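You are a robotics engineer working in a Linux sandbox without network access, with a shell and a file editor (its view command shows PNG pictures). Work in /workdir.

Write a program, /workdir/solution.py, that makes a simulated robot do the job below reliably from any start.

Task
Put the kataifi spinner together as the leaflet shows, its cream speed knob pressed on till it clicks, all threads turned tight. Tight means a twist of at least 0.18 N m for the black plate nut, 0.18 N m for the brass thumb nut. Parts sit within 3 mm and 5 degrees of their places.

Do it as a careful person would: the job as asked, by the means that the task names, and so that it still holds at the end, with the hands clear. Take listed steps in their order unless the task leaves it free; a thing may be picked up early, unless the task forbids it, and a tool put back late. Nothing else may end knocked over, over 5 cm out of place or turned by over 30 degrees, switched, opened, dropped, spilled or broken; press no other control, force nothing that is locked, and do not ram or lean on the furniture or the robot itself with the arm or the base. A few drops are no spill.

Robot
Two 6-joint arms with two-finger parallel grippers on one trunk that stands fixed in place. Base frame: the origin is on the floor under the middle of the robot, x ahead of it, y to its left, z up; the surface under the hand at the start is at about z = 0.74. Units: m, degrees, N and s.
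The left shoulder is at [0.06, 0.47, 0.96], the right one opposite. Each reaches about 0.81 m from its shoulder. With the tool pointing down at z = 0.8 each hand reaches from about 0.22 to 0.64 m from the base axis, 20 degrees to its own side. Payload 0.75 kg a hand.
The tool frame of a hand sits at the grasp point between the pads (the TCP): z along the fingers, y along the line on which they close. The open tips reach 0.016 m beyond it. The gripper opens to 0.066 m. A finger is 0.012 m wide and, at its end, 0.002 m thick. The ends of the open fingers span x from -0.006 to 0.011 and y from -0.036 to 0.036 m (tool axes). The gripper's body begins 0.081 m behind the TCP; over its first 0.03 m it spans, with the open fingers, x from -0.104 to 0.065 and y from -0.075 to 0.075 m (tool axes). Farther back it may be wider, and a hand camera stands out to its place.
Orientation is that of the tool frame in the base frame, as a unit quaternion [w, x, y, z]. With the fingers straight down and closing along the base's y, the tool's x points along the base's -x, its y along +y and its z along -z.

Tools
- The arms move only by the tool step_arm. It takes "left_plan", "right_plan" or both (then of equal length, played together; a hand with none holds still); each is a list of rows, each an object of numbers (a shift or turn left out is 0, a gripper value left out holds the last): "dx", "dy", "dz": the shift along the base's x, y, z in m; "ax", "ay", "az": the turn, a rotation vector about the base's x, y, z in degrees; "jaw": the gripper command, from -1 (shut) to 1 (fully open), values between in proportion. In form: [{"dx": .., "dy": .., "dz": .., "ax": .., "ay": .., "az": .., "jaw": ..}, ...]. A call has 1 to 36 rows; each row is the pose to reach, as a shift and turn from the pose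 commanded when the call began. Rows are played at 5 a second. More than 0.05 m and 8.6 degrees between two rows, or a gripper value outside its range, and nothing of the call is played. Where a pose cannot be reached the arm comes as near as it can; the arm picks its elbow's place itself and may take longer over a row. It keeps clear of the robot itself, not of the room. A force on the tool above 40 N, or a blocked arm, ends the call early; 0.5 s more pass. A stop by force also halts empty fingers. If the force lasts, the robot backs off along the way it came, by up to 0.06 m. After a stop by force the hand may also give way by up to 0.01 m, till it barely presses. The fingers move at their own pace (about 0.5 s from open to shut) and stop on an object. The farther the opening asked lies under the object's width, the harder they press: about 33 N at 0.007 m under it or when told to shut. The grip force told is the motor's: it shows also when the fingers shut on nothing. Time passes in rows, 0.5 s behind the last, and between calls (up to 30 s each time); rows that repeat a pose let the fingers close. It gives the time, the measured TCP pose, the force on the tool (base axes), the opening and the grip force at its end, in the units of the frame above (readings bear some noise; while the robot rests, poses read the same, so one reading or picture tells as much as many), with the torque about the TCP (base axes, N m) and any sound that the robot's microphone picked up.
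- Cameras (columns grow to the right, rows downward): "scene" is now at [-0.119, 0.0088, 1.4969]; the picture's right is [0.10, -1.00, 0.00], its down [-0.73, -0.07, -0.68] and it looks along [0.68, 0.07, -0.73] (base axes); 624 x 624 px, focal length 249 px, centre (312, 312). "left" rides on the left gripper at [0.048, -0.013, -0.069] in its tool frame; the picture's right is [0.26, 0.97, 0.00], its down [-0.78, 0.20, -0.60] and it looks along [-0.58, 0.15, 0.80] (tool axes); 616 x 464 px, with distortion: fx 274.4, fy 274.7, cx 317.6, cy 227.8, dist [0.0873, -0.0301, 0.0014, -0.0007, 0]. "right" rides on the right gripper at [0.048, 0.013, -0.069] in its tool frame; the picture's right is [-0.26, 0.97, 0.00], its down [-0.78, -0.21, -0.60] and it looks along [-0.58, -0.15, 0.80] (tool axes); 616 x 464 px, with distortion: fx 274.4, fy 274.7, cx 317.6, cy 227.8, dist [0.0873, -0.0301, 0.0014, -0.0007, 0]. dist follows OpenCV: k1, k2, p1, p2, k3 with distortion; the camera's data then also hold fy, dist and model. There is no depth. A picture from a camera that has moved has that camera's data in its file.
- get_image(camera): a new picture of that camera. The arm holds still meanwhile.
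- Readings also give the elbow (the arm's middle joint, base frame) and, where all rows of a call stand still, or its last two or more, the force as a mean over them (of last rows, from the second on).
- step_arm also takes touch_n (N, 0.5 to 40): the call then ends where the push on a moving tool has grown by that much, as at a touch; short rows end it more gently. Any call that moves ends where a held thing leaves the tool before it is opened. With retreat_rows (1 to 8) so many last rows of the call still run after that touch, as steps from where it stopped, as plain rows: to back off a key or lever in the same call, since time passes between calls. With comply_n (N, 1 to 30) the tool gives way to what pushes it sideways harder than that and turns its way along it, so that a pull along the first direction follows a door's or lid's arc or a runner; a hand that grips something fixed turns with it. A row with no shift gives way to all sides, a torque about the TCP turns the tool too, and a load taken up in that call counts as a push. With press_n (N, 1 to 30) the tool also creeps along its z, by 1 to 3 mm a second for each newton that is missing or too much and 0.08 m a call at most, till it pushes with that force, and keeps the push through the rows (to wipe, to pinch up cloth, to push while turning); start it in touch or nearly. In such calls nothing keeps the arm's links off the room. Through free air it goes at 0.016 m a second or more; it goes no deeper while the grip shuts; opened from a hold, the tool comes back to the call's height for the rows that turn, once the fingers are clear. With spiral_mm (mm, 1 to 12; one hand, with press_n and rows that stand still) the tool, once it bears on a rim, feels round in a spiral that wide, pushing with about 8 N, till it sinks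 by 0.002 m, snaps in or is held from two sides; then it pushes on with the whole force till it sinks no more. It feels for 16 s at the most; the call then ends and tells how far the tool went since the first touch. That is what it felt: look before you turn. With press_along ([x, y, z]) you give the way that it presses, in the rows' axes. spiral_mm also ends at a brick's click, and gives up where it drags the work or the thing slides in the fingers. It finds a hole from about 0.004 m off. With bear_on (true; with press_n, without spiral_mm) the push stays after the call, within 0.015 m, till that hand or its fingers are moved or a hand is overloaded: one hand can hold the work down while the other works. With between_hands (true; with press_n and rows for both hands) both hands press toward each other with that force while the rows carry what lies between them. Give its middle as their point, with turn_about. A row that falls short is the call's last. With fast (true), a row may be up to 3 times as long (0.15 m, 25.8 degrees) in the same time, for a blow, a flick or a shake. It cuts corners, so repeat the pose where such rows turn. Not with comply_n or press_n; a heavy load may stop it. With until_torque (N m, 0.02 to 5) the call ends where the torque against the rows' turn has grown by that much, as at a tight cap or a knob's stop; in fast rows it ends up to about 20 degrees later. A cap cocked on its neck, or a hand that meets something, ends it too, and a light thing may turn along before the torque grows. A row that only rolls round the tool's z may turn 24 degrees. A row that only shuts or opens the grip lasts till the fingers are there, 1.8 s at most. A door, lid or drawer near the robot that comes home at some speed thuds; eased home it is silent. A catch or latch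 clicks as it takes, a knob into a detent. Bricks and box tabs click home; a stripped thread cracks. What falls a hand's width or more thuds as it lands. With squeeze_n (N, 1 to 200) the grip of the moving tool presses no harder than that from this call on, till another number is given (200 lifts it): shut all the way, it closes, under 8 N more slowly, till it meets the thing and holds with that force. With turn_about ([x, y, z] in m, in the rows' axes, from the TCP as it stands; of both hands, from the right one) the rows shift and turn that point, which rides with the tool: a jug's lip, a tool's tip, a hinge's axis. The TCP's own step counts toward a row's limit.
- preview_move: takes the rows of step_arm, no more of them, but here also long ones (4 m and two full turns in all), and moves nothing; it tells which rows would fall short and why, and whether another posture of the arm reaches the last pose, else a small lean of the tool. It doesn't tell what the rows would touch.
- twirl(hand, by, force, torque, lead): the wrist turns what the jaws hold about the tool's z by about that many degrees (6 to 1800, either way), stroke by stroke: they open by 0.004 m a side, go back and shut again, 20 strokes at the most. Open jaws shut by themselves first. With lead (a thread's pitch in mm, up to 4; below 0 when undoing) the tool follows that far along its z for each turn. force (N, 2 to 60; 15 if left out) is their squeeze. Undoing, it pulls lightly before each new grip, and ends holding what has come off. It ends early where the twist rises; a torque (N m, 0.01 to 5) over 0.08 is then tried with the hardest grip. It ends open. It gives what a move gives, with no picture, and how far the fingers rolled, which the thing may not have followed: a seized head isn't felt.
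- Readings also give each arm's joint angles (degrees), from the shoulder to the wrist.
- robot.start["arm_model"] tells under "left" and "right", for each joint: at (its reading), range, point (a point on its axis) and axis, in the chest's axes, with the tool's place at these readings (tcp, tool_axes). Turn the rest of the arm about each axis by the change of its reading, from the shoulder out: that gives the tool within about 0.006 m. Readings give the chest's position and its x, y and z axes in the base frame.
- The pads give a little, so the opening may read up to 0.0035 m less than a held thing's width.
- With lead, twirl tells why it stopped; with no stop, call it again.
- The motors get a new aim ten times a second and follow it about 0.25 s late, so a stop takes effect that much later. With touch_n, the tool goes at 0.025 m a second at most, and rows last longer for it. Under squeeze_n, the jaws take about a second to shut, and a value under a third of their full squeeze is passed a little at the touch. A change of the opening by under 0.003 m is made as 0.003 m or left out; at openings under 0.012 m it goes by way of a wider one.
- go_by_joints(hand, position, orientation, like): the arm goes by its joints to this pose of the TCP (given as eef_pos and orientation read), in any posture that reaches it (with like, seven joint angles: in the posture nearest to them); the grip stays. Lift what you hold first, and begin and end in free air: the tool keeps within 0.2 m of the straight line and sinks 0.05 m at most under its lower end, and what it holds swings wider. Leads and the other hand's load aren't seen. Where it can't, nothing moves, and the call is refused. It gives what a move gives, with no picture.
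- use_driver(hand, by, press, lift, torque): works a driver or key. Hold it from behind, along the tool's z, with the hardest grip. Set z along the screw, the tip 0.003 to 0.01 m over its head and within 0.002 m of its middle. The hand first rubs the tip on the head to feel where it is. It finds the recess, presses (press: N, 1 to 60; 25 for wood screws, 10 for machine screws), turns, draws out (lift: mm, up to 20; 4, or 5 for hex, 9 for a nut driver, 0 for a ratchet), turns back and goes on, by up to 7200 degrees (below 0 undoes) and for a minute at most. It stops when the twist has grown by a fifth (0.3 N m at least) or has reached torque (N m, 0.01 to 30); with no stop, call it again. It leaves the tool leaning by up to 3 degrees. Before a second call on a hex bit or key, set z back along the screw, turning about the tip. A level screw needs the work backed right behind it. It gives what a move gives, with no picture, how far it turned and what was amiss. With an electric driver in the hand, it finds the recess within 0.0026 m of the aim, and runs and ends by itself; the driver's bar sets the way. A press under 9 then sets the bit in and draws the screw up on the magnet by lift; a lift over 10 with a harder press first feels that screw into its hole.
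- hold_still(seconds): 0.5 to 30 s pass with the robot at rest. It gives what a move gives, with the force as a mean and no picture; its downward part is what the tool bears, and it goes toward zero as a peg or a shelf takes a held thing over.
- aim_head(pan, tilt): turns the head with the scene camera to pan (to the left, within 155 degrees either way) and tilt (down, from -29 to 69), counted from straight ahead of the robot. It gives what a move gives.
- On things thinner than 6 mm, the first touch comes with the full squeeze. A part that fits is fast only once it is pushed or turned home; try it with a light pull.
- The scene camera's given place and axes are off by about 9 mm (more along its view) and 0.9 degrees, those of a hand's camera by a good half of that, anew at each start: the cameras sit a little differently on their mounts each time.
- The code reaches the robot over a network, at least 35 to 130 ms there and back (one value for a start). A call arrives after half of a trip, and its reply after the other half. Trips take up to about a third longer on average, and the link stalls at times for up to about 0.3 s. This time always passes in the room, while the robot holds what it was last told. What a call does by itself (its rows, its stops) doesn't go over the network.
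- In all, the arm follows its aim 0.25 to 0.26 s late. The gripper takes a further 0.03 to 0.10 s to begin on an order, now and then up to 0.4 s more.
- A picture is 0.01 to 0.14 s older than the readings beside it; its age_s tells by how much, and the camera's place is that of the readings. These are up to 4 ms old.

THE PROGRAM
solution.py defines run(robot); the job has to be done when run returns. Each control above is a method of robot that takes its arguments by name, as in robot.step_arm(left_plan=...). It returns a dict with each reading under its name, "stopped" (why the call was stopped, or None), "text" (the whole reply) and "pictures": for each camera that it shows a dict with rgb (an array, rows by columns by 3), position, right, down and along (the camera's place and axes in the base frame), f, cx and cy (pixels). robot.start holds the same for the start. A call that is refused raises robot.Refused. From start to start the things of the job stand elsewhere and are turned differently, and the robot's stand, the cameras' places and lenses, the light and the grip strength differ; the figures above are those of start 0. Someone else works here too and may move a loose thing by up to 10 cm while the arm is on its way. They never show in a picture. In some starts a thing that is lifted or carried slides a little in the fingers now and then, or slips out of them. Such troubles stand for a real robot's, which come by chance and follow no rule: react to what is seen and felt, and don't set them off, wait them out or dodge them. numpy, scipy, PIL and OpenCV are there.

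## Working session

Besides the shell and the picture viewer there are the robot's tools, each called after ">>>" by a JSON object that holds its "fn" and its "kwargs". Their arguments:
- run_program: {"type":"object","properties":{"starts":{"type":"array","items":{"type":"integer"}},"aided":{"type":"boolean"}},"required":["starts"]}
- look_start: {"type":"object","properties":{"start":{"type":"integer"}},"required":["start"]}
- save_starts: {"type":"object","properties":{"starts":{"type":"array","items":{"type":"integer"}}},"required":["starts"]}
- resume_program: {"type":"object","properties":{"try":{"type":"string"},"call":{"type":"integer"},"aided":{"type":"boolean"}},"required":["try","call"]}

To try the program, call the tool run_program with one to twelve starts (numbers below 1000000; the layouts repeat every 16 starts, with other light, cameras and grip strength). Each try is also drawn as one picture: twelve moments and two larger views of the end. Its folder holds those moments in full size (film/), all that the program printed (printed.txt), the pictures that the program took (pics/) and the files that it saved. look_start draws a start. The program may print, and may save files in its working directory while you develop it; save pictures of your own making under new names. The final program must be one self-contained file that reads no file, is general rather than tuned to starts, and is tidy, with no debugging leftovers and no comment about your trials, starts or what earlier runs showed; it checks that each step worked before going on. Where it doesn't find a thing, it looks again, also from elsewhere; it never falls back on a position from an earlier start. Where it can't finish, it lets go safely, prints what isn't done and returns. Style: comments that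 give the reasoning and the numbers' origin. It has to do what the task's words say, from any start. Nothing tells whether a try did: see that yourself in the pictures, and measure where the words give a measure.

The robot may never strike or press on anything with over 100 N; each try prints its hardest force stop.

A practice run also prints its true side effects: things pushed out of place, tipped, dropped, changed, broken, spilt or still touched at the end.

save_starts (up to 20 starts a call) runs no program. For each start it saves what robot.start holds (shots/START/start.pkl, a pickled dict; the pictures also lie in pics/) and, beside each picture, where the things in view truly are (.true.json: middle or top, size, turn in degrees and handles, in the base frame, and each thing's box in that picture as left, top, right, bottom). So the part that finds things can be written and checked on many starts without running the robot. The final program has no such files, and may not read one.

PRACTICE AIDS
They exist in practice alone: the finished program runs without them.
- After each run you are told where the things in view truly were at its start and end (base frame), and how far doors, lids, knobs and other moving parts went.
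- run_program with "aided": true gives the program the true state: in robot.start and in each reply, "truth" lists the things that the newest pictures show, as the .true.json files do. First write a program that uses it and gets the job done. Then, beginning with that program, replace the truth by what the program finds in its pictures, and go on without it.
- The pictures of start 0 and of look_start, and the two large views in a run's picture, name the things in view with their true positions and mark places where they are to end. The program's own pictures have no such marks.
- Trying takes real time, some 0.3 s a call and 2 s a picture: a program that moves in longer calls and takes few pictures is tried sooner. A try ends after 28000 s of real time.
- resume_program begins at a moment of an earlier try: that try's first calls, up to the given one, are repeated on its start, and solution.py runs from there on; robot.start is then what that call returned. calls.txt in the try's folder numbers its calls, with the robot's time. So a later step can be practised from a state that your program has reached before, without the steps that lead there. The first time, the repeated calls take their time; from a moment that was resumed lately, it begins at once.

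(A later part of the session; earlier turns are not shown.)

```bash
cd /workdir; python3 -c "
import pickle
for i in range(16):
    d=pickle.load(open(f'shots/{i}/start.pkl','rb'));p=d['pictures']
    print(i,d['left_eef_pos'],d['right_eef_pos'],d['chest position'],d['head pan, tilt'],p['scene']['position'],p['scene']['f'],p['left']['f'],p['left']['cx'],p['left']['rgb'].shape,p['scene']['rgb'].shape, d['arm_model']['left']['point'][1],p['left']['dist'][:2])
"
```

```text
0 [0.3278, 0.1324, 0.99] [0.3351, -0.1088, 0.9892] [-0.0, -0.0, 0.96] [5.7, 47.0] [-0.119   0.0088  1.4969] 249.4 274.4 317.6 (464, 616, 3) (624, 624, 3) [0.06, 0.47, 0.0] [ 0.0873 -0.0301]
1 [0.3298, 0.1267, 0.99] [0.2755, -0.0871, 1.0693] [0.0001, -0.0, 0.9601] [4.2, 58.5] [-0.1322  0.0054  1.4805] 258.3 274.4 317.6 (464, 616, 3) (624, 624, 3) [0.06, 0.47, 0.0] [ 0.0873 -0.0301]
2 [0.3332, 0.119, 1.0497] [0.3365, -0.1039, 0.9891] [-0.0001, 0.0001, 0.9599] [8.6, 47.0] [-0.1197  0.0132  1.4968] 317.7 274.4 317.6 (464, 616, 3) (624, 624, 3) [0.06, 0.47, 0.0] [ 0.0873 -0.0301]
3 [0.2889, 0.0072, 1.0582] [0.3998, -0.4088, 1.0921] [0.0001, -0.0001, 0.96] [-8.2, 42.9] [-0.1157 -0.0132  1.5033] 273.9 274.4 317.6 (464, 616, 3) (624, 624, 3) [0.06, 0.47, 0.0] [ 0.0873 -0.0301]
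4 [0.338, 0.101, 0.9891] [0.3048, -0.1809, 1.1159] [-0.0, 0.0, 0.9599] [1.8, 54.6] [-0.1271  0.0026  1.4857] 265.3 274.4 317.6 (464, 616, 3) (624, 624, 3) [0.06, 0.47, 0.0] [ 0.0873 -0.0301]
5 [0.3465, 0.0702, 1.0377] [0.3035, -0.183, 1.0894] [0.0002, 0.0, 0.96] [-1.8, 57.5] [-0.1308 -0.0025  1.4817] 312.9 274.4 317.6 (464, 616, 3) (624, 624, 3) [0.06, 0.47, 0.0] [ 0.0873 -0.0301]
6 [0.2878, -0.0201, 0.9876] [0.3771, -0.3467, 1.0553] [0.0, -0.0001, 0.9599] [-12.2, 49.5] [-0.1232 -0.0182  1.4931] 291.6 274.4 317.6 (464, 616, 3) (624, 624, 3) [0.06, 0.47, 0.0] [ 0.0873 -0.0301]
7 [0.3515, 0.0319, 0.9882] [0.4177, -0.4139, 1.0315] [0.0, 0.0001, 0.9601] [-3.6, 44.5] [-0.1163 -0.0058  1.5008] 320.3 274.4 317.6 (464, 616, 3) (624, 624, 3) [0.06, 0.47, 0.0] [ 0.0873 -0.0301]
8 [0.394, 0.2579, 1.0429] [0.3262, -0.1345, 0.9909] [-0.0, 0.0, 0.96] [6.7, 52.1] [-0.1247  0.0096  1.4891] 288.0 274.4 317.6 (464, 616, 3) (624, 624, 3) [0.06, 0.47, 0.0] [ 0.0873 -0.0301]
9 [0.3252, 0.1389, 0.9897] [0.3198, -0.149, 1.0223] [-0.0, -0.0, 0.96] [1.9, 41.7] [-0.1136  0.0032  1.5054] 256.8 274.4 317.6 (464, 616, 3) (624, 624, 3) [0.06, 0.47, 0.0] [ 0.0873 -0.0301]
10 [0.2859, 0.0458, 1.0603] [0.308, -0.1735, 1.0932] [0.0, -0.0001, 0.9601] [1.6, 44.1] [-0.1159  0.0026  1.5014] 240.1 274.4 317.6 (464, 616, 3) (624, 624, 3) [0.06, 0.47, 0.0] [ 0.0873 -0.0301]
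11 [0.3514, 0.0264, 0.9883] [0.4249, -0.3814, 1.0466] [0.0, 0.0001, 0.96] [-4.0, 46.1] [-0.1179 -0.0061  1.4982] 299.5 274.4 317.6 (464, 616, 3) (624, 624, 3) [0.06, 0.47, 0.0] [ 0.0873 -0.0301]
12 [0.3522, 0.0187, 0.9881] [0.3567, -0.3289, 1.0453] [-0.0001, 0.0001, 0.9599] [-9.6, 58.1] [-0.1326 -0.0126  1.4809] 277.9 274.4 317.6 (464, 616, 3) (624, 624, 3) [0.06, 0.47, 0.0] [ 0.0873 -0.0301]
13 [0.3472, 0.0594, 0.9885] [0.4043, -0.2956, 1.0706] [0.0001, -0.0001, 0.9599] [-3.6, 54.3] [-0.1269 -0.0051  1.4861] 264.2 274.4 317.6 (464, 616, 3) (624, 624, 3) [0.06, 0.47, 0.0] [ 0.0873 -0.0301]
14 [0.3324, 0.1191, 0.9898] [0.3034, -0.1811, 1.0872] [-0.0001, 0.0001, 0.9601] [2.6, 42.7] [-0.1146  0.0042  1.5037] 240.8 274.4 317.6 (464, 616, 3) (624, 624, 3) [0.06, 0.47, 0.0] [ 0.0873 -0.0301]
15 [0.3303, 0.1271, 1.0346] [0.3122, -0.1664, 1.0666] [0.0, 0.0001, 0.9599] [3.9, 52.3] [-0.1246  0.0057  1.489 ] 252.4 274.4 317.6 (464, 616, 3) (624, 624, 3) [0.06, 0.47, 0.0] [ 0.0873 -0.0301]
```

View /workdir/runs/002_start5/pics/000_scene.png

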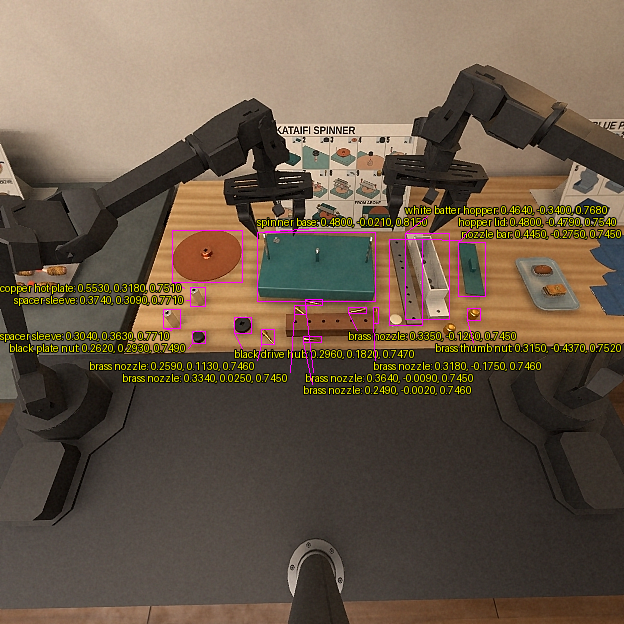

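```bash
cd /workdir; mkdir -p dev; cat > dev/lib0.py <<'EOF'
import numpy as np, pickle, time
from scipy.spatial.transform import Rotation as Rot
def q2R(q): return Rot.from_quat([q[1],q[2],q[3],q[0]]).as_matrix()
def R2q(R):
    x,y,z,w=Rot.from_matrix(R).as_quat(); return [w,x,y,z]
DOWN=np.diag([-1.,1,-1])
def rot(ax,deg): return Rot.from_rotvec(np.array(ax,float)/np.linalg.norm(ax)*np.radians(deg)).as_matrix()
def Rz(d): return rot([0,0,1],d)
def Ry(d): return rot([0,1,0],d)
def Rx(d): return rot([1,0,0],d)
class Bot:
    def __init__(s,robot):
        s.r=robot; s.last=robot.start; s.log=[]
        s.cmd={h:(np.array(s.last[h+'_eef_pos']),q2R(s.last[h+'_orientation'])) for h in('left','right')}
    def pose(s,h): return np.array(s.last[h+'_eef_pos']),q2R(s.last[h+'_orientation'])
    def call(s,name,**kw):
        r=getattr(s.r,name)(**kw)
        if 'left_eef_pos' in r: s.last=r
        s.log.append((name,kw,r)); return r
    def move(s,h,p=None,R=None,jaw=None,step=0.04,astep=8,hold=0,**kw):
        p0,R0=s.cmd[h]
        p=p0 if p is None else np.array(p,float); R=R0 if R is None else R
        rv=Rot.from_matrix(R@R0.T).as_rotvec(degrees=True); d=p-p0
        n=int(max(1,np.ceil(np.linalg.norm(d)/step),np.ceil(np.linalg.norm(rv)/astep)))
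        rows=[]
        for i in list(range(1,n+1))+[n]*hold:
            f=i/n; row=dict(zip(('dx','dy','dz','ax','ay','az'),map(float,np.r_[d*f,rv*f])))
            if jaw is not None: row['jaw']=jaw
            rows.append(row)
        r=s.call('step_arm',**{h+'_plan':rows},**kw)
        s.cmd[h]=(p,R)
        pm,Rm=s.pose(h)
        print(h,'cmd',p.round(4),'err mm',((pm-p)*1e3).round(1),'rot',Rot.from_matrix(Rm@R.T).as_rotvec(degrees=True).round(1),'F',r[h+'_force'],'open',r[h+'_opening'],'t',r['clock'],r['stopped'],list(r['pictures']))
        return r
    def look(s,c): return s.call('get_image',camera=c)
    def save(s): pickle.dump(s.log,open('log.pkl','wb'))
EOF
cat dev/lib0.py - > solution.py <<'EOF'
def run(robot):
    b=Bot(robot)
    r=b.move('right',[0.33,-0.35,1.05]); print(r['text']); print(r.keys())
    r=b.move('left',[0.40,0.08,1.05],Ry(-45)@DOWN)
    r=b.look('left'); print(r['text'])
    for y in (0.2,0.08,-0.04):
        for z in (1.06,0.98):
            b.move('left',[0.60,y,z],Ry(-45)@DOWN); b.look('left')
    b.move('left',[0.55,0.2,0.95],Ry(-25)@DOWN); b.look('left')
    b.move('left',[0.55,0.08,0.95],Ry(-25)@DOWN); b.look('left')
    b.move('left',[0.55,-0.04,0.95],Ry(-25)@DOWN); b.look('left')
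    b.move('left',[0.35,0.4,1.05],DOWN); b.look('scene')
    b.save()
EOF
```

```text
(no output)
```

>>> {"fn": "run_program", "kwargs": {"starts": [0], "aided": true}}

```text
start 0: the program ran to its end; ended at 22 s after 23 calls; force stops 0; side effects: none; picture: runs/003_start0/film.png
truly, at the start (base frame, m): spinner base middle [0.529, 0.078, 0.815], turned -91.0 degrees; black drive hub middle [0.455, 0.285, 0.747], turned -165.0 degrees; copper hot plate middle [0.605, 0.478, 0.751], turned -58.0 degrees; spacer sleeve middle [0.371, 0.412, 0.771], turned 9.0 degrees; spacer sleeve middle [0.315, 0.268, 0.771], turned -144.0 degrees; brass nozzle middle [0.378, 0.272, 0.745], turned -7.0 degrees; brass nozzle middle [0.292, 0.445, 0.746], turned -168.0 degrees; brass nozzle middle [0.38, 0.174, 0.746], turned -171.0 degrees; brass nozzle middle [0.403, 0.348, 0.746], turned -87.0 degrees; brass nozzle middle [0.381, 0.112, 0.746], turned 23.0 degrees; brass nozzle middle [0.287, 0.08, 0.746], turned -125.0 degrees; nozzle bar middle [0.476, -0.137, 0.745], turned -4.0 degrees; white batter hopper middle [0.496, -0.22, 0.768], turned 2.0 degrees; hopper lid middle [0.49, -0.295, 0.754], turned 0.0 degrees; black plate nut middle [0.388, 0.524, 0.749], turned -156.0 degrees; brass thumb nut middle [0.412, -0.373, 0.752], turned -113.0 degrees
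truly, at the end (base frame, m): spinner base middle [0.528, 0.079, 0.815], turned -91.0 degrees; black drive hub middle [0.455, 0.285, 0.747], turned -165.0 degrees; copper hot plate middle [0.605, 0.478, 0.751], turned -58.0 degrees; spacer sleeve middle [0.371, 0.412, 0.771], turned 9.0 degrees; spacer sleeve middle [0.315, 0.268, 0.771], turned -144.0 degrees; brass nozzle middle [0.378, 0.272, 0.745], turned -7.0 degrees; brass nozzle middle [0.292, 0.445, 0.746], turned -168.0 degrees; brass nozzle middle [0.403, 0.348, 0.746], turned -87.0 degrees; brass nozzle middle [0.287, 0.08, 0.746], turned -125.0 degrees; nozzle bar middle [0.476, -0.137, 0.745], turned -4.0 degrees; white batter hopper middle [0.496, -0.22, 0.768], turned 2.0 degrees; hopper lid middle [0.49, -0.295, 0.754], turned 0.0 degrees; black plate nut middle [0.388, 0.524, 0.749], turned -156.0 degrees; brass thumb nut middle [0.412, -0.373, 0.752], turned -113.0 degrees; brass thumb nut middle [0.561, -0.358, 0.752], turned 165.0 degrees; cream speed knob middle [0.323, -0.066, 0.75], turned -16.0 degrees
901]
left_orientation: [-0.009, 0.001, 1.0, 0.009]
left_force: [-2.8, 3.0, -1.6]
left_torque: [-0.02, -0.05, 0.02]
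left_opening: 0.066
left_grip_force: 0.2
left_joint angles: [51.5, 15.7, 0.0, 82.6, 0.2, 83.2, 51.3]
left_elbow: [0.1458, 0.362, 1.233]
right_eef_pos: [0.3323, -0.3474, 1.0536]
right_orientation: [-0.006, -0.002, 1.0, -0.003]
right_force: [7.3, 3.9, 3.3]
right_torque: [0.06, -0.1, -0.1]
right_opening: 0.066
right_grip_force: 0.1
right_joint angles: [24.2, -10.9, 0.0, 103.3, 0.0, 88.4, 24.0]
right_elbow: [0.0622, -0.469, 1.2661]
right joints allow a turn about the tool's z of: [150.0, -190.0]
chest position: [-0.0, -0.0, 0.96]
chest axes: [[1.0, 0.0, 0.0], [0.0, 1.0, 0.0], [0.0, 0.0, 1.0]]
head pan, tilt: [5.7, 47.0]
dict_keys(['stopped', 'text', 'clock', 'left_eef_pos', 'left_orientation', 'left_force', 'left_torque', 'left_opening', 'left_grip_force', 'left_joint angles', 'left_elbow', 'right_eef_pos', 'right_orientation', 'right_force', 'right_torque', 'right_opening', 'right_grip_force', 'right_joint angles', 'right_elbow', "right joints allow a turn about the tool's z of", 'chest position', 'chest axes', 'head pan, tilt', 'truth', 'pictures'])
left cmd [0.4  0.08 1.05] err mm [ 1.   2.  -2.8] rot [ 0.4  0.5 -0.4] F [-2.8, 5.9, 0.5] open 0.066 t 4.0 None []
taken
left cmd [0.6  0.2  1.06] err mm [-2.   2.4 -5.1] rot [ 0.   0.8 -0.4] F [-11.6, 7.7, -4.1] open 0.066 t 6.1 None []
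left cmd [0.6  0.2  0.98] err mm [ 0.3 -0.3  2.6] rot [-0.5  0.1 -0.7] F [1.5, 0.0, 4.1] open 0.066 t 7.5 None []
left cmd [0.6  0.08 1.06] err mm [ 0.8  2.  -4.6] rot [ 0.   0.3 -0.6] F [-9.1, 9.6, -2.4] open 0.066 t 9.2 None []
left cmd [0.6  0.08 0.98] err mm [  0.4   1.8 -19.7] rot [ 0.7  1.2 -0.7] F [17.9, -16.2, 1.1] open 0.066 t 10.5 None []
left cmd [ 0.6  -0.04  1.06] err mm [ -1.7  89.  -71.3] rot [ 0.5  1.  -0.7] F [-5.7, 6.6, -0.7] open 0.066 t 11.9 None []
left cmd [ 0.6  -0.04  0.98] err mm [ -2.   89.1 -75.8] rot [ 0.6  1.  -0.9] F [15.4, -16.3, -1.8] open 0.066 t 13.3 None []
left cmd [0.55 0.2  0.95] err mm [ -1.3  90.3 -66.9] rot [-0.2  0.5 -0.2] F [10.8, -3.1, -3.2] open 0.066 t 15.4 None []
left cmd [0.55 0.08 0.95] err mm [ -4.3  96.4 -62.5] rot [ 0.1  0.4 -0.3] F [-9.8, 8.4, 1.4] open 0.066 t 16.8 None []
left cmd [ 0.55 -0.04  0.95] err mm [ -4.8  92.9 -65.1] rot [ 0.4  0.4 -0.7] F [-13.8, 15.7, -0.4] open 0.066 t 18.2 None []
left cmd [0.35 0.4  1.05] err mm [  0.8  88.7 -57.2] rot [-1.   0.2  0.2] F [8.6, -0.6, 2.3] open 0.066 t 21.5 None []
```

```bash
cd /workdir; ls runs/003_start0 runs/003_start0/pics; cat runs/003_start0/calls.txt | cut -c1-200; head -20 runs/003_start0/printed.txt; python3 -c "
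from PIL import Image
import glob
fs=sorted(glob.glob('runs/003_start0/pics/*left.png'))
print(fs)
W=Image.new('RGB',(616*3,464*3))
for i,f in enumerate(fs[1:10]):
    W.paste(Image.open(f).rotate(180),((i%3)*616,(i//3)*464))
W.save('v/a.png')
"
```

```text
runs/003_start0:
calls.txt
film
film.png
log.pkl
pics
printed.txt
solution.py

runs/003_start0/pics:
000_left.json
000_left.png
000_right.json
000_right.png
000_scene.json
000_scene.png
003_left.json
003_left.png
006_left.json
006_left.png
008_left.json
008_left.png
010_left.json
010_left.png
012_left.json
012_left.png
015_left.json
015_left.png
017_left.json
017_left.png
019_left.json
019_left.png
021_left.json
021_left.png
024_left.json
024_left.png
026_scene.json
026_scene.png
1 2.0 s step_arm
2 4.0 s step_arm
3 4.3 s get_image
4 6.1 s step_arm
5 6.2 s get_image
6 7.5 s step_arm
7 7.6 s get_image
8 9.2 s step_arm
9 9.3 s get_image
10 10.5 s step_arm
11 10.6 s get_image
12 11.9 s step_arm
13 12.0 s get_image
14 13.3 s step_arm
15 13.4 s get_image
16 15.4 s step_arm
17 15.6 s get_image
18 16.8 s step_arm
19 16.9 s get_image
20 18.2 s step_arm
21 18.3 s get_image
22 21.5 s step_arm
23 21.7 s get_image
right cmd [ 0.33 -0.35  1.05] err mm [2.3 2.6 3.6] rot [ 0.7 -0.1 -0.2] F [7.3, 3.9, 3.3] open 0.066 t 2.0 None []
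clock: 2.0
left_eef_pos: [0.3274, 0.133, 0.9901]
left_orientation: [-0.009, 0.001, 1.0, 0.009]
left_force: [-2.8, 3.0, -1.6]
left_torque: [-0.02, -0.05, 0.02]
left_opening: 0.066
left_grip_force: 0.2
left_joint angles: [51.5, 15.7, 0.0, 82.6, 0.2, 83.2, 51.3]
left_elbow: [0.1458, 0.362, 1.233]
right_eef_pos: [0.3323, -0.3474, 1.0536]
right_orientation: [-0.006, -0.002, 1.0, -0.003]
right_force: [7.3, 3.9, 3.3]
right_torque: [0.06, -0.1, -0.1]
right_opening: 0.066
right_grip_force: 0.1
right_joint angles: [24.2, -10.9, 0.0, 103.3, 0.0, 88.4, 24.0]
right_elbow: [0.0622, -0.469, 1.2661]
right joints allow a turn about the tool's z of: [150.0, -190.0]
chest position: [-0.0, -0.0, 0.96]
['runs/003_start0/pics/000_left.png', 'runs/003_start0/pics/003_left.png', 'runs/003_start0/pics/006_left.png', 'runs/003_start0/pics/008_left.png', 'runs/003_start0/pics/010_left.png', 'runs/003_start0/pics/012_left.png', 'runs/003_start0/pics/015_left.png', 'runs/003_start0/pics/017_left.png', 'runs/003_start0/pics/019_left.png', 'runs/003_start0/pics/021_left.png', 'runs/003_start0/pics/024_left.png']
```

View /workdir/v/a.png

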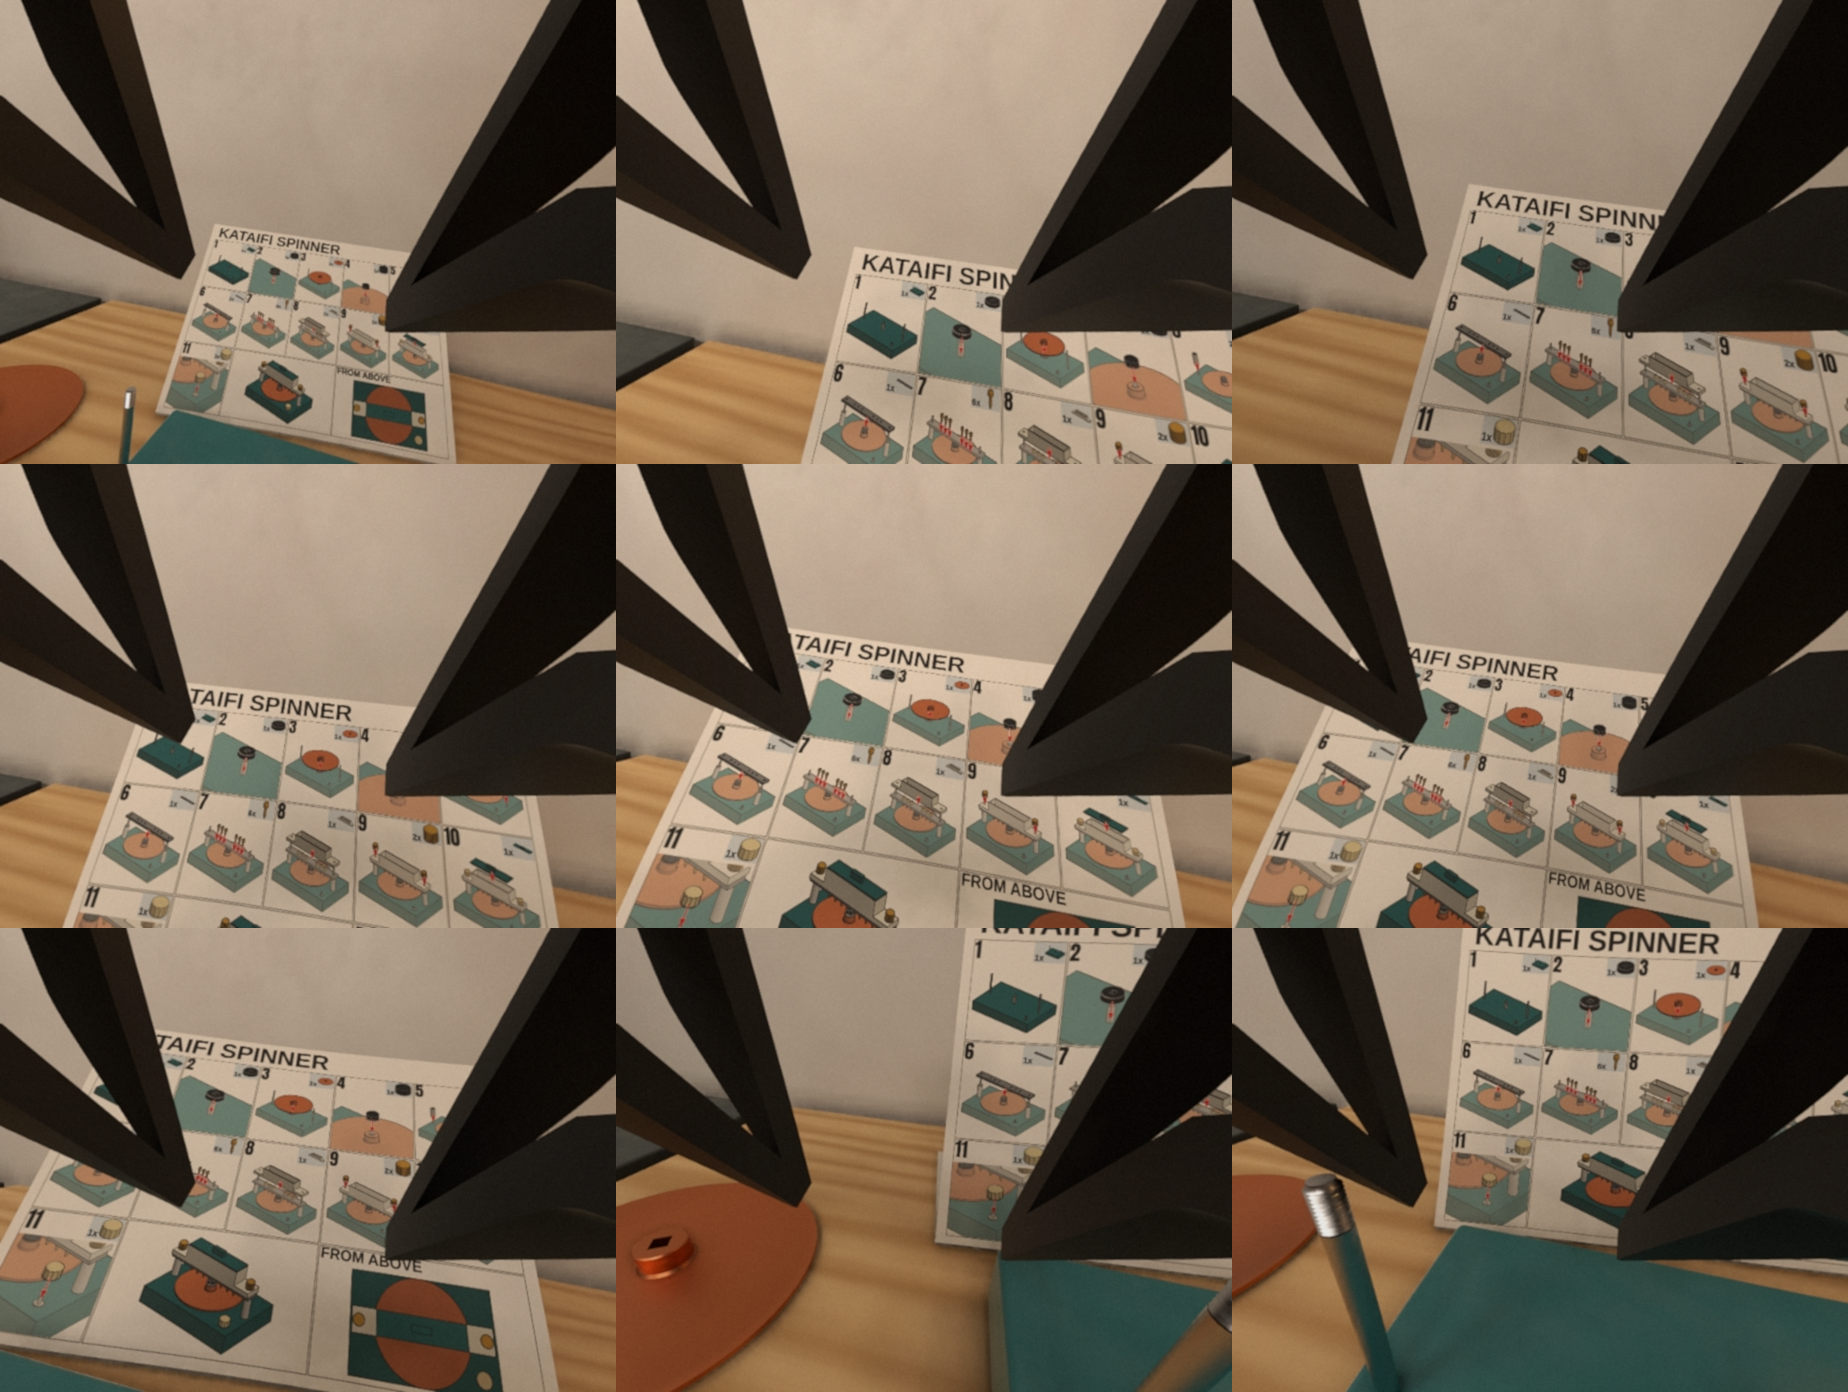

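```bash
cd /workdir; python3 -c "
from PIL import Image
a=Image.open('runs/003_start0/pics/017_left.png').rotate(180).crop((0,90,616,464)).resize((1848,1122),Image.LANCZOS)
b=Image.open('runs/003_start0/pics/012_left.png').rotate(180).crop((0,160,616,464)).resize((1848,912),Image.LANCZOS)
W=Image.new('RGB',(1848,2034));W.paste(a,(0,0));W.paste(b,(0,1122));W.save('v/a.png')
"
```

```text
(no output)
```

View /workdir/v/a.png

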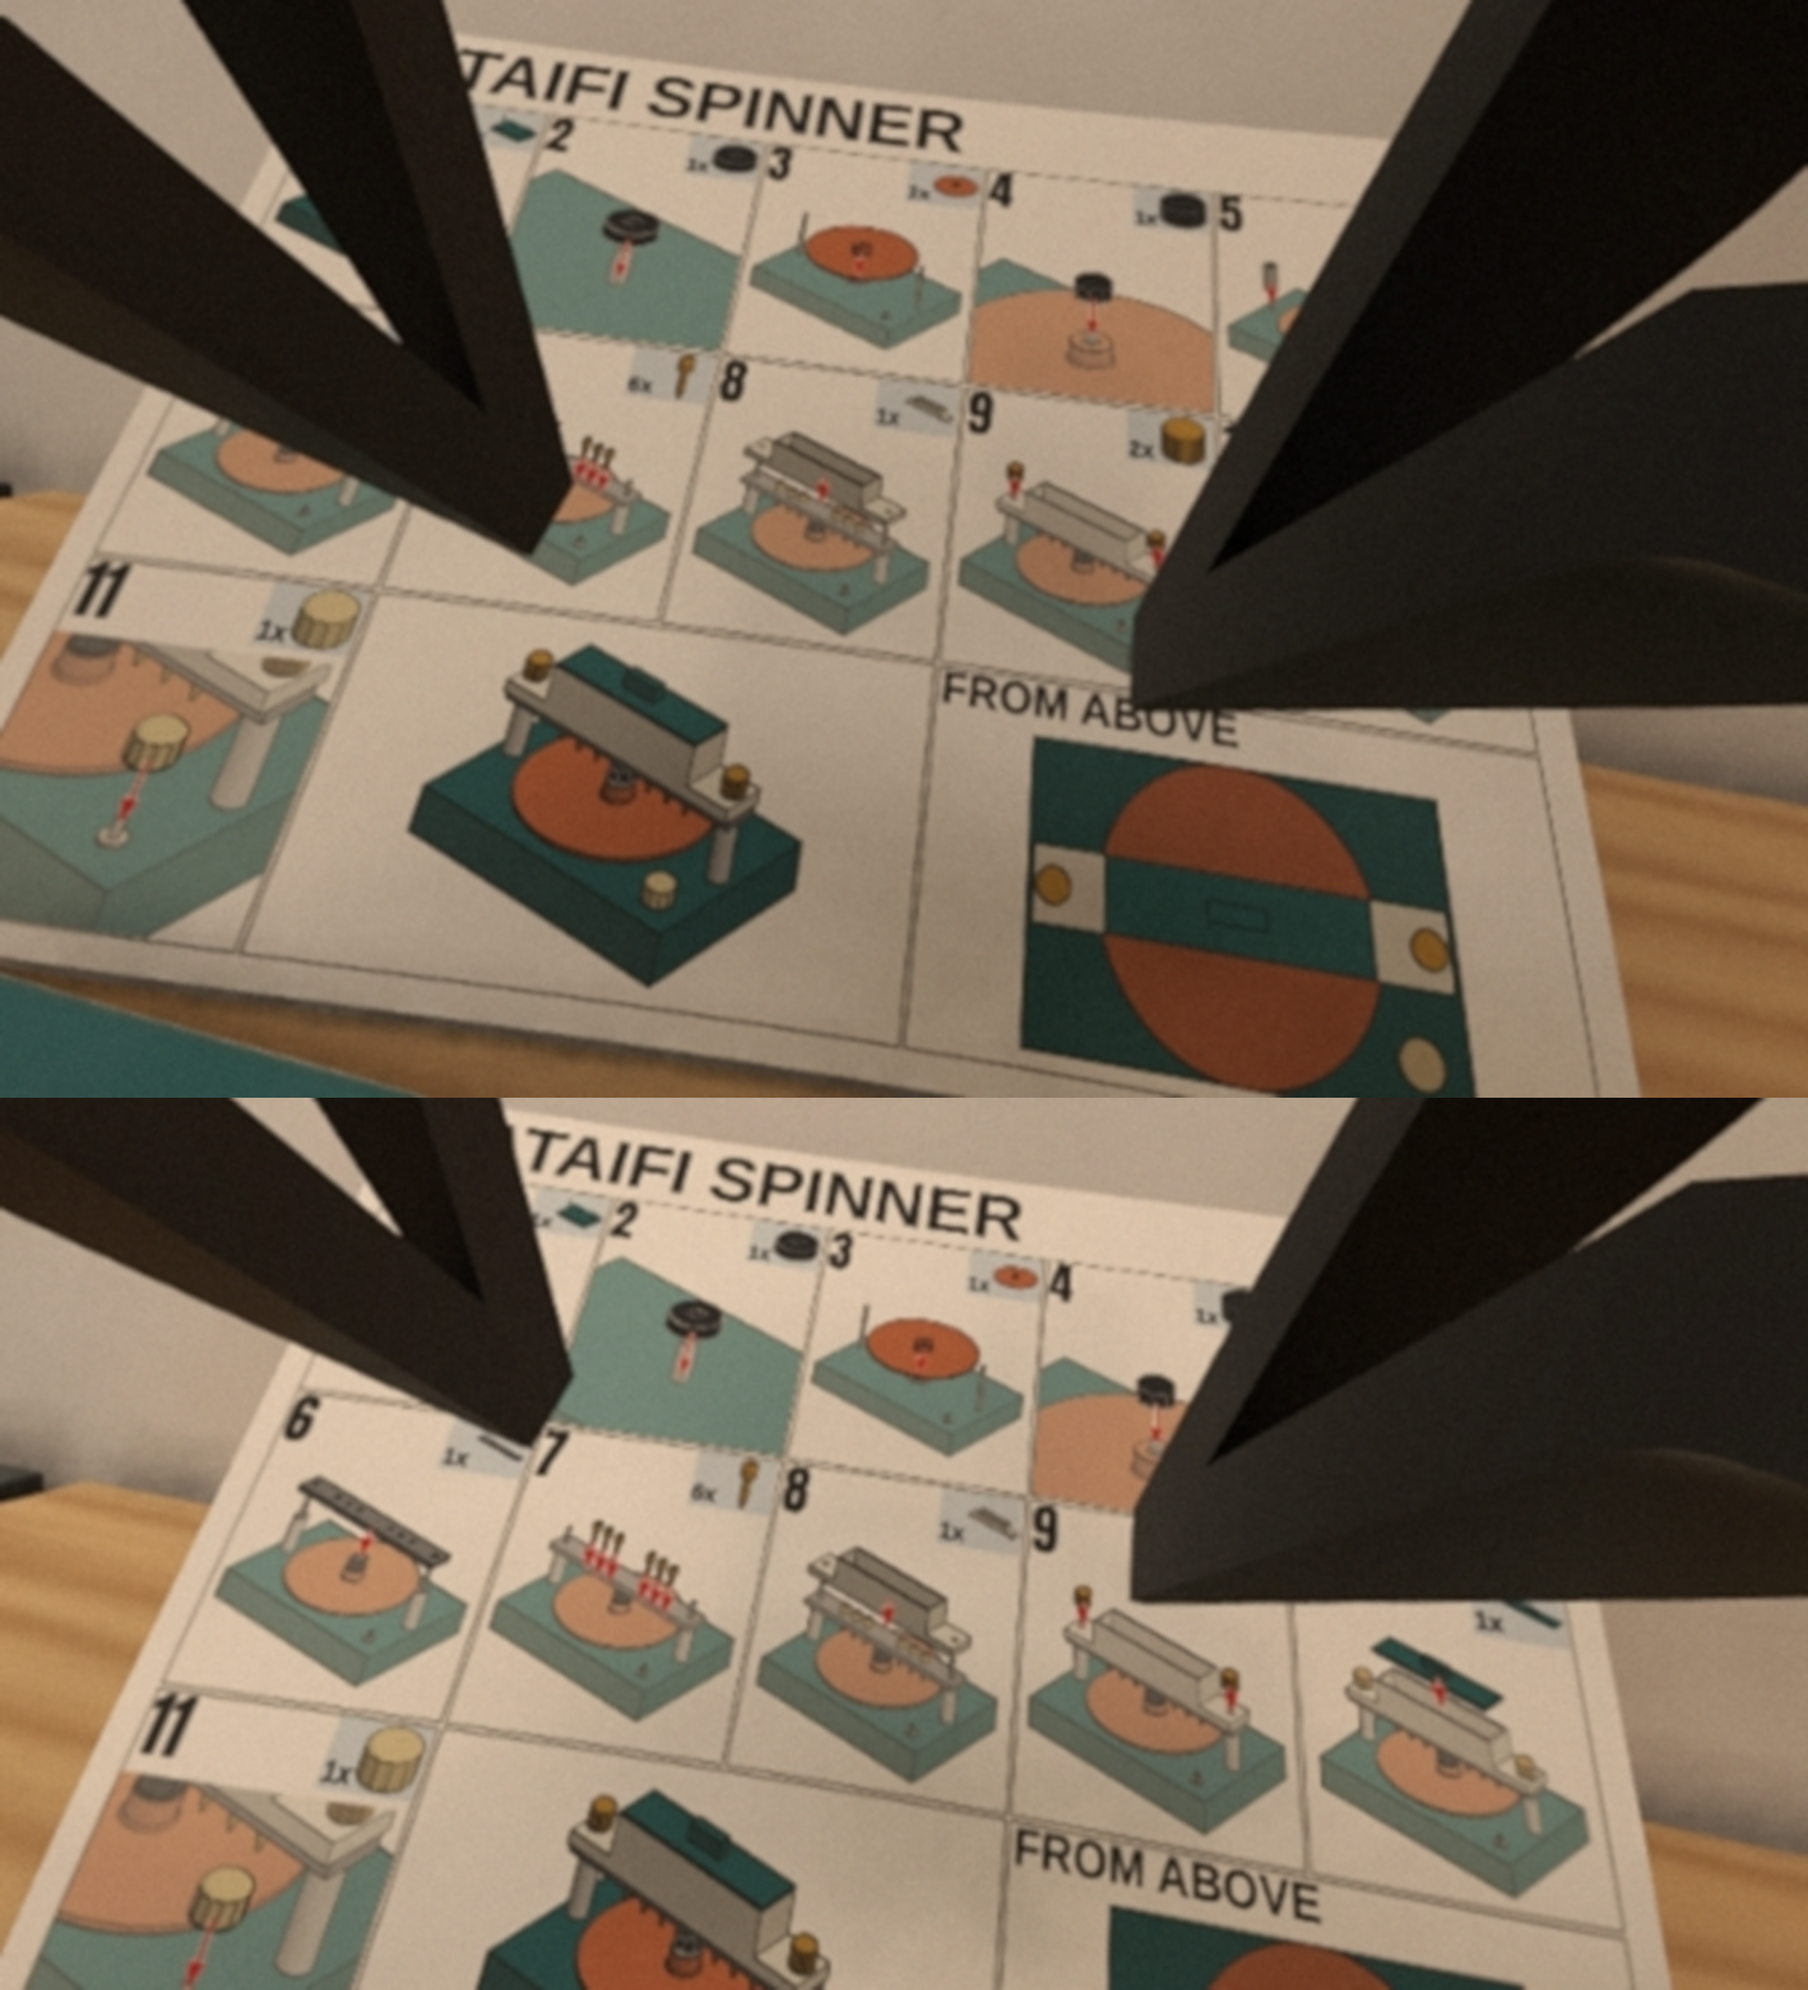

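```bash
cd /workdir; cat > dev/kin0.py <<'EOF'
import numpy as np
from scipy.spatial.transform import Rotation as Rot
def rot(ax,deg): return Rot.from_rotvec(np.array(ax,float)/np.linalg.norm(ax)*np.radians(deg)).as_matrix()
def Rz(d): return rot([0,0,1],d)
def Ry(d): return rot([0,1,0],d)
def Rx(d): return rot([1,0,0],d)
def q2R(q): return Rot.from_quat([q[1],q[2],q[3],q[0]]).as_matrix()
def fk(h,q):
    s=1 if h=='left' else -1
    R=Rz(-s*q[0])@Ry(q[1]); p=np.array([.06,.47*s,.96])+R@[.06,0,.3]
    R=R@Ry(q[3]); p=p+R@[0,0,.3]
    R=R@Rz(-s*q[4])@Ry(q[5])@Rz(-s*q[6])
    return p+R@[0,0,.1997],R
EOF
python3 -c "
import pickle,sys
sys.path.insert(0,'dev')
from kin0 import *
L=pickle.load(open('runs/003_start0/log.pkl','rb'))
for n,kw,r in L:
    if n=='step_arm':
        ex=[l for l in r['text'].split('\n') if not any(l.startswith(k) for k in ('left_','right_','chest','head','clock'))]
        for h in('left','right'):
            p,R=fk(h,r[h+'_joint angles']); print(h,r[h+'_joint angles'],((p-r[h+'_eef_pos'])*1e3).round(1),Rot.from_matrix(R@q2R(r[h+'_orientation']).T).as_rotvec(degrees=True).round(1)) if h=='left' or r['clock']<3 else 0
        print(ex)
print(L[2][2].keys(), L[2][2]['truth'][:2] if isinstance(L[2][2]['truth'],list) else L[2][2]['truth'])
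print({k:v for k,v in L[2][2]['pictures']['left'].items() if k!='rgb'})
"
```

```text
left [51.5, 15.7, 0.0, 82.6, 0.2, 83.2, 51.3] [ 0.1 -0.4 -0.5] [ 0.   0.1 -0.1]
right [24.2, -10.9, 0.0, 103.3, 0.0, 88.4, 24.0] [0.5 0.  0.1] [ 0.  0. -0.]
["right joints allow a turn about the tool's z of: [150.0, -190.0]"]
left [62.7, 16.0, 0.0, 82.1, -43.3, 65.3, 75.0] [-0.5 -0.5 -0.1] [0.1 0.  0. ]
["left joints allow a turn about the tool's z of: [250.0, -100.0]"]
left [33.8, 24.9, 0.0, 66.9, -28.8, 53.0, 43.6] [ 0.3 -0.3 -0.9] [ 0.1  0.1 -0. ]
["left joints allow a turn about the tool's z of: [210.0, -130.0]"]
left [33.8, 27.3, 0.0, 77.3, -35.4, 41.2, 53.2] [ 0.3  0.1 -0.8] [0.1 0.1 0. ]
["left joints allow a turn about the tool's z of: [230.0, -120.0]"]
left [44.0, 52.1, 0.0, 18.3, -29.8, 75.8, 41.8] [-0.1 -0.4  0.3] [-0.1 -0.1 -0.1]
['left hand out of reach, approached as far as the arm can: row 4 (row 4: the arm is stretched; short by 0.004 m and 0.0 degrees)', "left joints allow a turn about the tool's z of: [210.0, -130.0]"]
left [44.0, 46.9, 0.0, 46.3, -34.7, 57.5, 54.3] [ 0.2 -0.6 -0.1] [ 0.  0. -0.]
["left joints allow a turn about the tool's z of: [230.0, -120.0]"]
left [46.5, 60.2, 0.0, 15.4, -31.7, 73.5, 46.2] [ 0.1 -0.2 -0.8] [ 0.1  0.1 -0. ]
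['left hand out of reach, approached as far as the arm can: row 2 (row 2: the arm is stretched; short by 0.032 m and 0.0 degrees)', "left joints allow a turn about the tool's z of: [220.0, -130.0]"]
left [46.5, 55.8, 0.0, 40.2, -37.0, 56.5, 58.6] [-0.  -0.4 -0.3] [ 0.1  0.1 -0. ]
["left joints allow a turn about the tool's z of: [230.0, -110.0]"]
left [23.8, 24.8, 0.0, 93.6, -14.7, 39.9, 33.1] [ 0.2 -0.4 -0.5] [ 0.   0.1 -0.1]
["left joints allow a turn about the tool's z of: [200.0, -140.0]"]
left [36.0, 34.1, 0.0, 76.6, -18.3, 50.5, 44.9] [ 0.3  0.3 -0.5] [ 0.   0.1 -0.1]
["left joints allow a turn about the tool's z of: [220.0, -130.0]"]
left [46.1, 55.0, 0.0, 38.2, -18.6, 70.2, 49.0] [-0.1 -0.5 -0.3] [-0.   0.  -0.1]
["left joints allow a turn about the tool's z of: [220.0, -120.0]"]
left [-4.3, -11.0, 0.0, 115.1, 1.0, 76.2, -4.4] [ 0.2 -0.2  0.4] [ 0.  -0.  -0.1]
["left joints allow a turn about the tool's z of: [170.0, -180.0]"]
dict_keys(['stopped', 'text', 'taken', 'truth', 'pictures']) [{'name': 'spinner base', 'centre': [0.529, 0.078, 0.815], 'size': [0.32, 0.21, 0.151], 'yaw': -91.0, 'tilt': 0, 'foot_top_z': [0.74, 0.891]}, {'name': 'black drive hub', 'centre': [0.455, 0.285, 0.747], 'size': [0.044, 0.044, 0.014], 'yaw': -165.0, 'tilt': 0, 'foot_top_z': [0.74, 0.754]}]
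{'position': array([0.318 , 0.0693, 1.0628]), 'right': array([-0.1746,  0.969 , -0.175 ]), 'down': array([0.1315, 0.1991, 0.9711]), 'along': array([ 0.9758,  0.1466, -0.1622]), 'f': 274.4, 'cx': 317.6, 'cy': 227.8, 'fy': 274.7, 'dist': array([ 0.0873, -0.0301,  0.0014, -0.0007,  0.    ]), 'model': 'radial', 'age_s': 0.122}
```

```bash
cd /workdir; cat >> dev/lib0.py <<'EOF'
def wrist_dist(h,p,R):
    s=1 if h=='left' else -1
    return np.linalg.norm(np.array(p)-0.1997*R[:,2]-[.06,.47*s,.96])
def reachR(h,p,yaw,lim=0.575,tilt0=0):
    """tool orientation with this yaw, leaning away from the shoulder as little as needed"""
    s=1 if h=='left' else -1
    d=np.array(p)[:2]-[.06,.47*s]; d/=np.linalg.norm(d)
    for t in range(0,70):
        R=rot([d[1],-d[0],0],t)@Rz(yaw)@Ry(-tilt0)@DOWN
        if wrist_dist(h,p,R)<lim: return R
    raise Exception('reach')
EOF
cat dev/lib0.py - > solution.py <<'EOF'
def run(robot):
    b=Bot(robot)
    def view(h,p,yaw=0,t=0,name=''):
        R=reachR(h,p,yaw,tilt0=t)
        b.move(h,p,R); r=b.look(h); b.log[-1][1]['name']=name
    b.move('right',[0.33,-0.35,1.0])
    view('left',[0.45,0.285,0.92],0,0,'over')
    view('left',[0.45,0.285,0.79],0,0,'hub')
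    view('left',[0.45,0.32,0.86],0,0,'hub')
    view('left',[0.57,0.478,0.86],0,0,'plate')
    view('left',[0.595,0.478,0.80],0,0,'plate')
    view('left',[0.58,0.478,0.79],0,35,'plate')
    view('left',[0.45,0.52,0.86],0,0,'nut')
    view('left',[0.385,0.524,0.79],0,0,'nut')
    view('left',[0.37,0.53,0.785],0,35,'nut')
    view('left',[0.37,0.45,0.86],0,0,'sleeve')
    view('left',[0.371,0.412,0.835],0,0,'sleeve')
    view('left',[0.292,0.445,0.85],0,0,'nozzle')
    view('left',[0.292,0.445,0.775],0,0,'nozzle')
    view('left',[0.292,0.445,0.77],0,30,'nozzle')
    view('left',[0.35,0.4,0.93],0,0,'')
    view('left',[0.52,0.22,0.93],-45,0,'post')
    view('left',[0.52,0.09,0.93],-45,0,'base')
    view('left',[0.515,0.09,0.865],-45,0,'spindle')
    view('left',[0.51,0.08,0.85],0,30,'spindle')
    view('left',[0.42,0.08,0.88],0,0,'spindle')
    view('left',[0.33,0.08,0.83],0,0,'rack')
    view('left',[0.33,0.35,1.0],0,0,'')
    view('right',[0.42,-0.37,0.86],0,0,'tnut')
    view('right',[0.41,-0.373,0.795],0,0,'tnut')
    view('right',[0.40,-0.373,0.79],0,35,'tnut')
    view('right',[0.47,-0.3,0.88],0,0,'lid')
    view('right',[0.49,-0.30,0.82],60,0,'lid')
    view('right',[0.49,-0.27,0.84],80,30,'lid')
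    view('right',[0.49,-0.22,0.88],0,0,'hopper')
    view('right',[0.42,-0.21,0.835],0,0,'hopper')
    view('right',[0.35,-0.18,0.82],0,0,'hopper')
    view('right',[0.49,-0.16,0.87],80,0,'bar')
    view('right',[0.45,-0.03,0.87],40,0,'shaft')
    view('right',[0.452,-0.045,0.825],40,0,'shaft')
    view('right',[0.44,-0.05,0.825],0,30,'shaft')
    view('right',[0.33,-0.07,0.85],0,0,'knob')
    view('right',[0.323,-0.07,0.795],0,0,'knob')
    view('right',[0.33,-0.3,1.0],0,0,'')
    b.look('scene')
    b.save()
EOF
cat > dev/sheet.py <<'EOF'
import sys,pickle,numpy as np
from PIL import Image,ImageDraw
def pics(run):
    L=pickle.load(open(run+'/log.pkl','rb'))
    return [(kw.get('name',''),c,p,r) for n,kw,r in L for c,p in r['pictures'].items()]
def sheet(ims,out='v/a.png',cols=3,scale=1.0,labels=None):
    ims=[Image.fromarray(i) if isinstance(i,np.ndarray) else i for i in ims]
    w=int(max(i.width for i in ims)*scale);h=int(max(i.height for i in ims)*scale)
    W=Image.new('RGB',(w*cols,h*((len(ims)+cols-1)//cols)))
    for k,i in enumerate(ims):
        i=i.resize((int(i.width*scale),int(i.height*scale)),Image.LANCZOS)
        if labels: ImageDraw.Draw(i).text((3,3),str(labels[k]),fill=(255,255,0))
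        W.paste(i,((k%cols)*w,(k//cols)*h))
    W.save(out)
EOF
```

```text
(no output)
```

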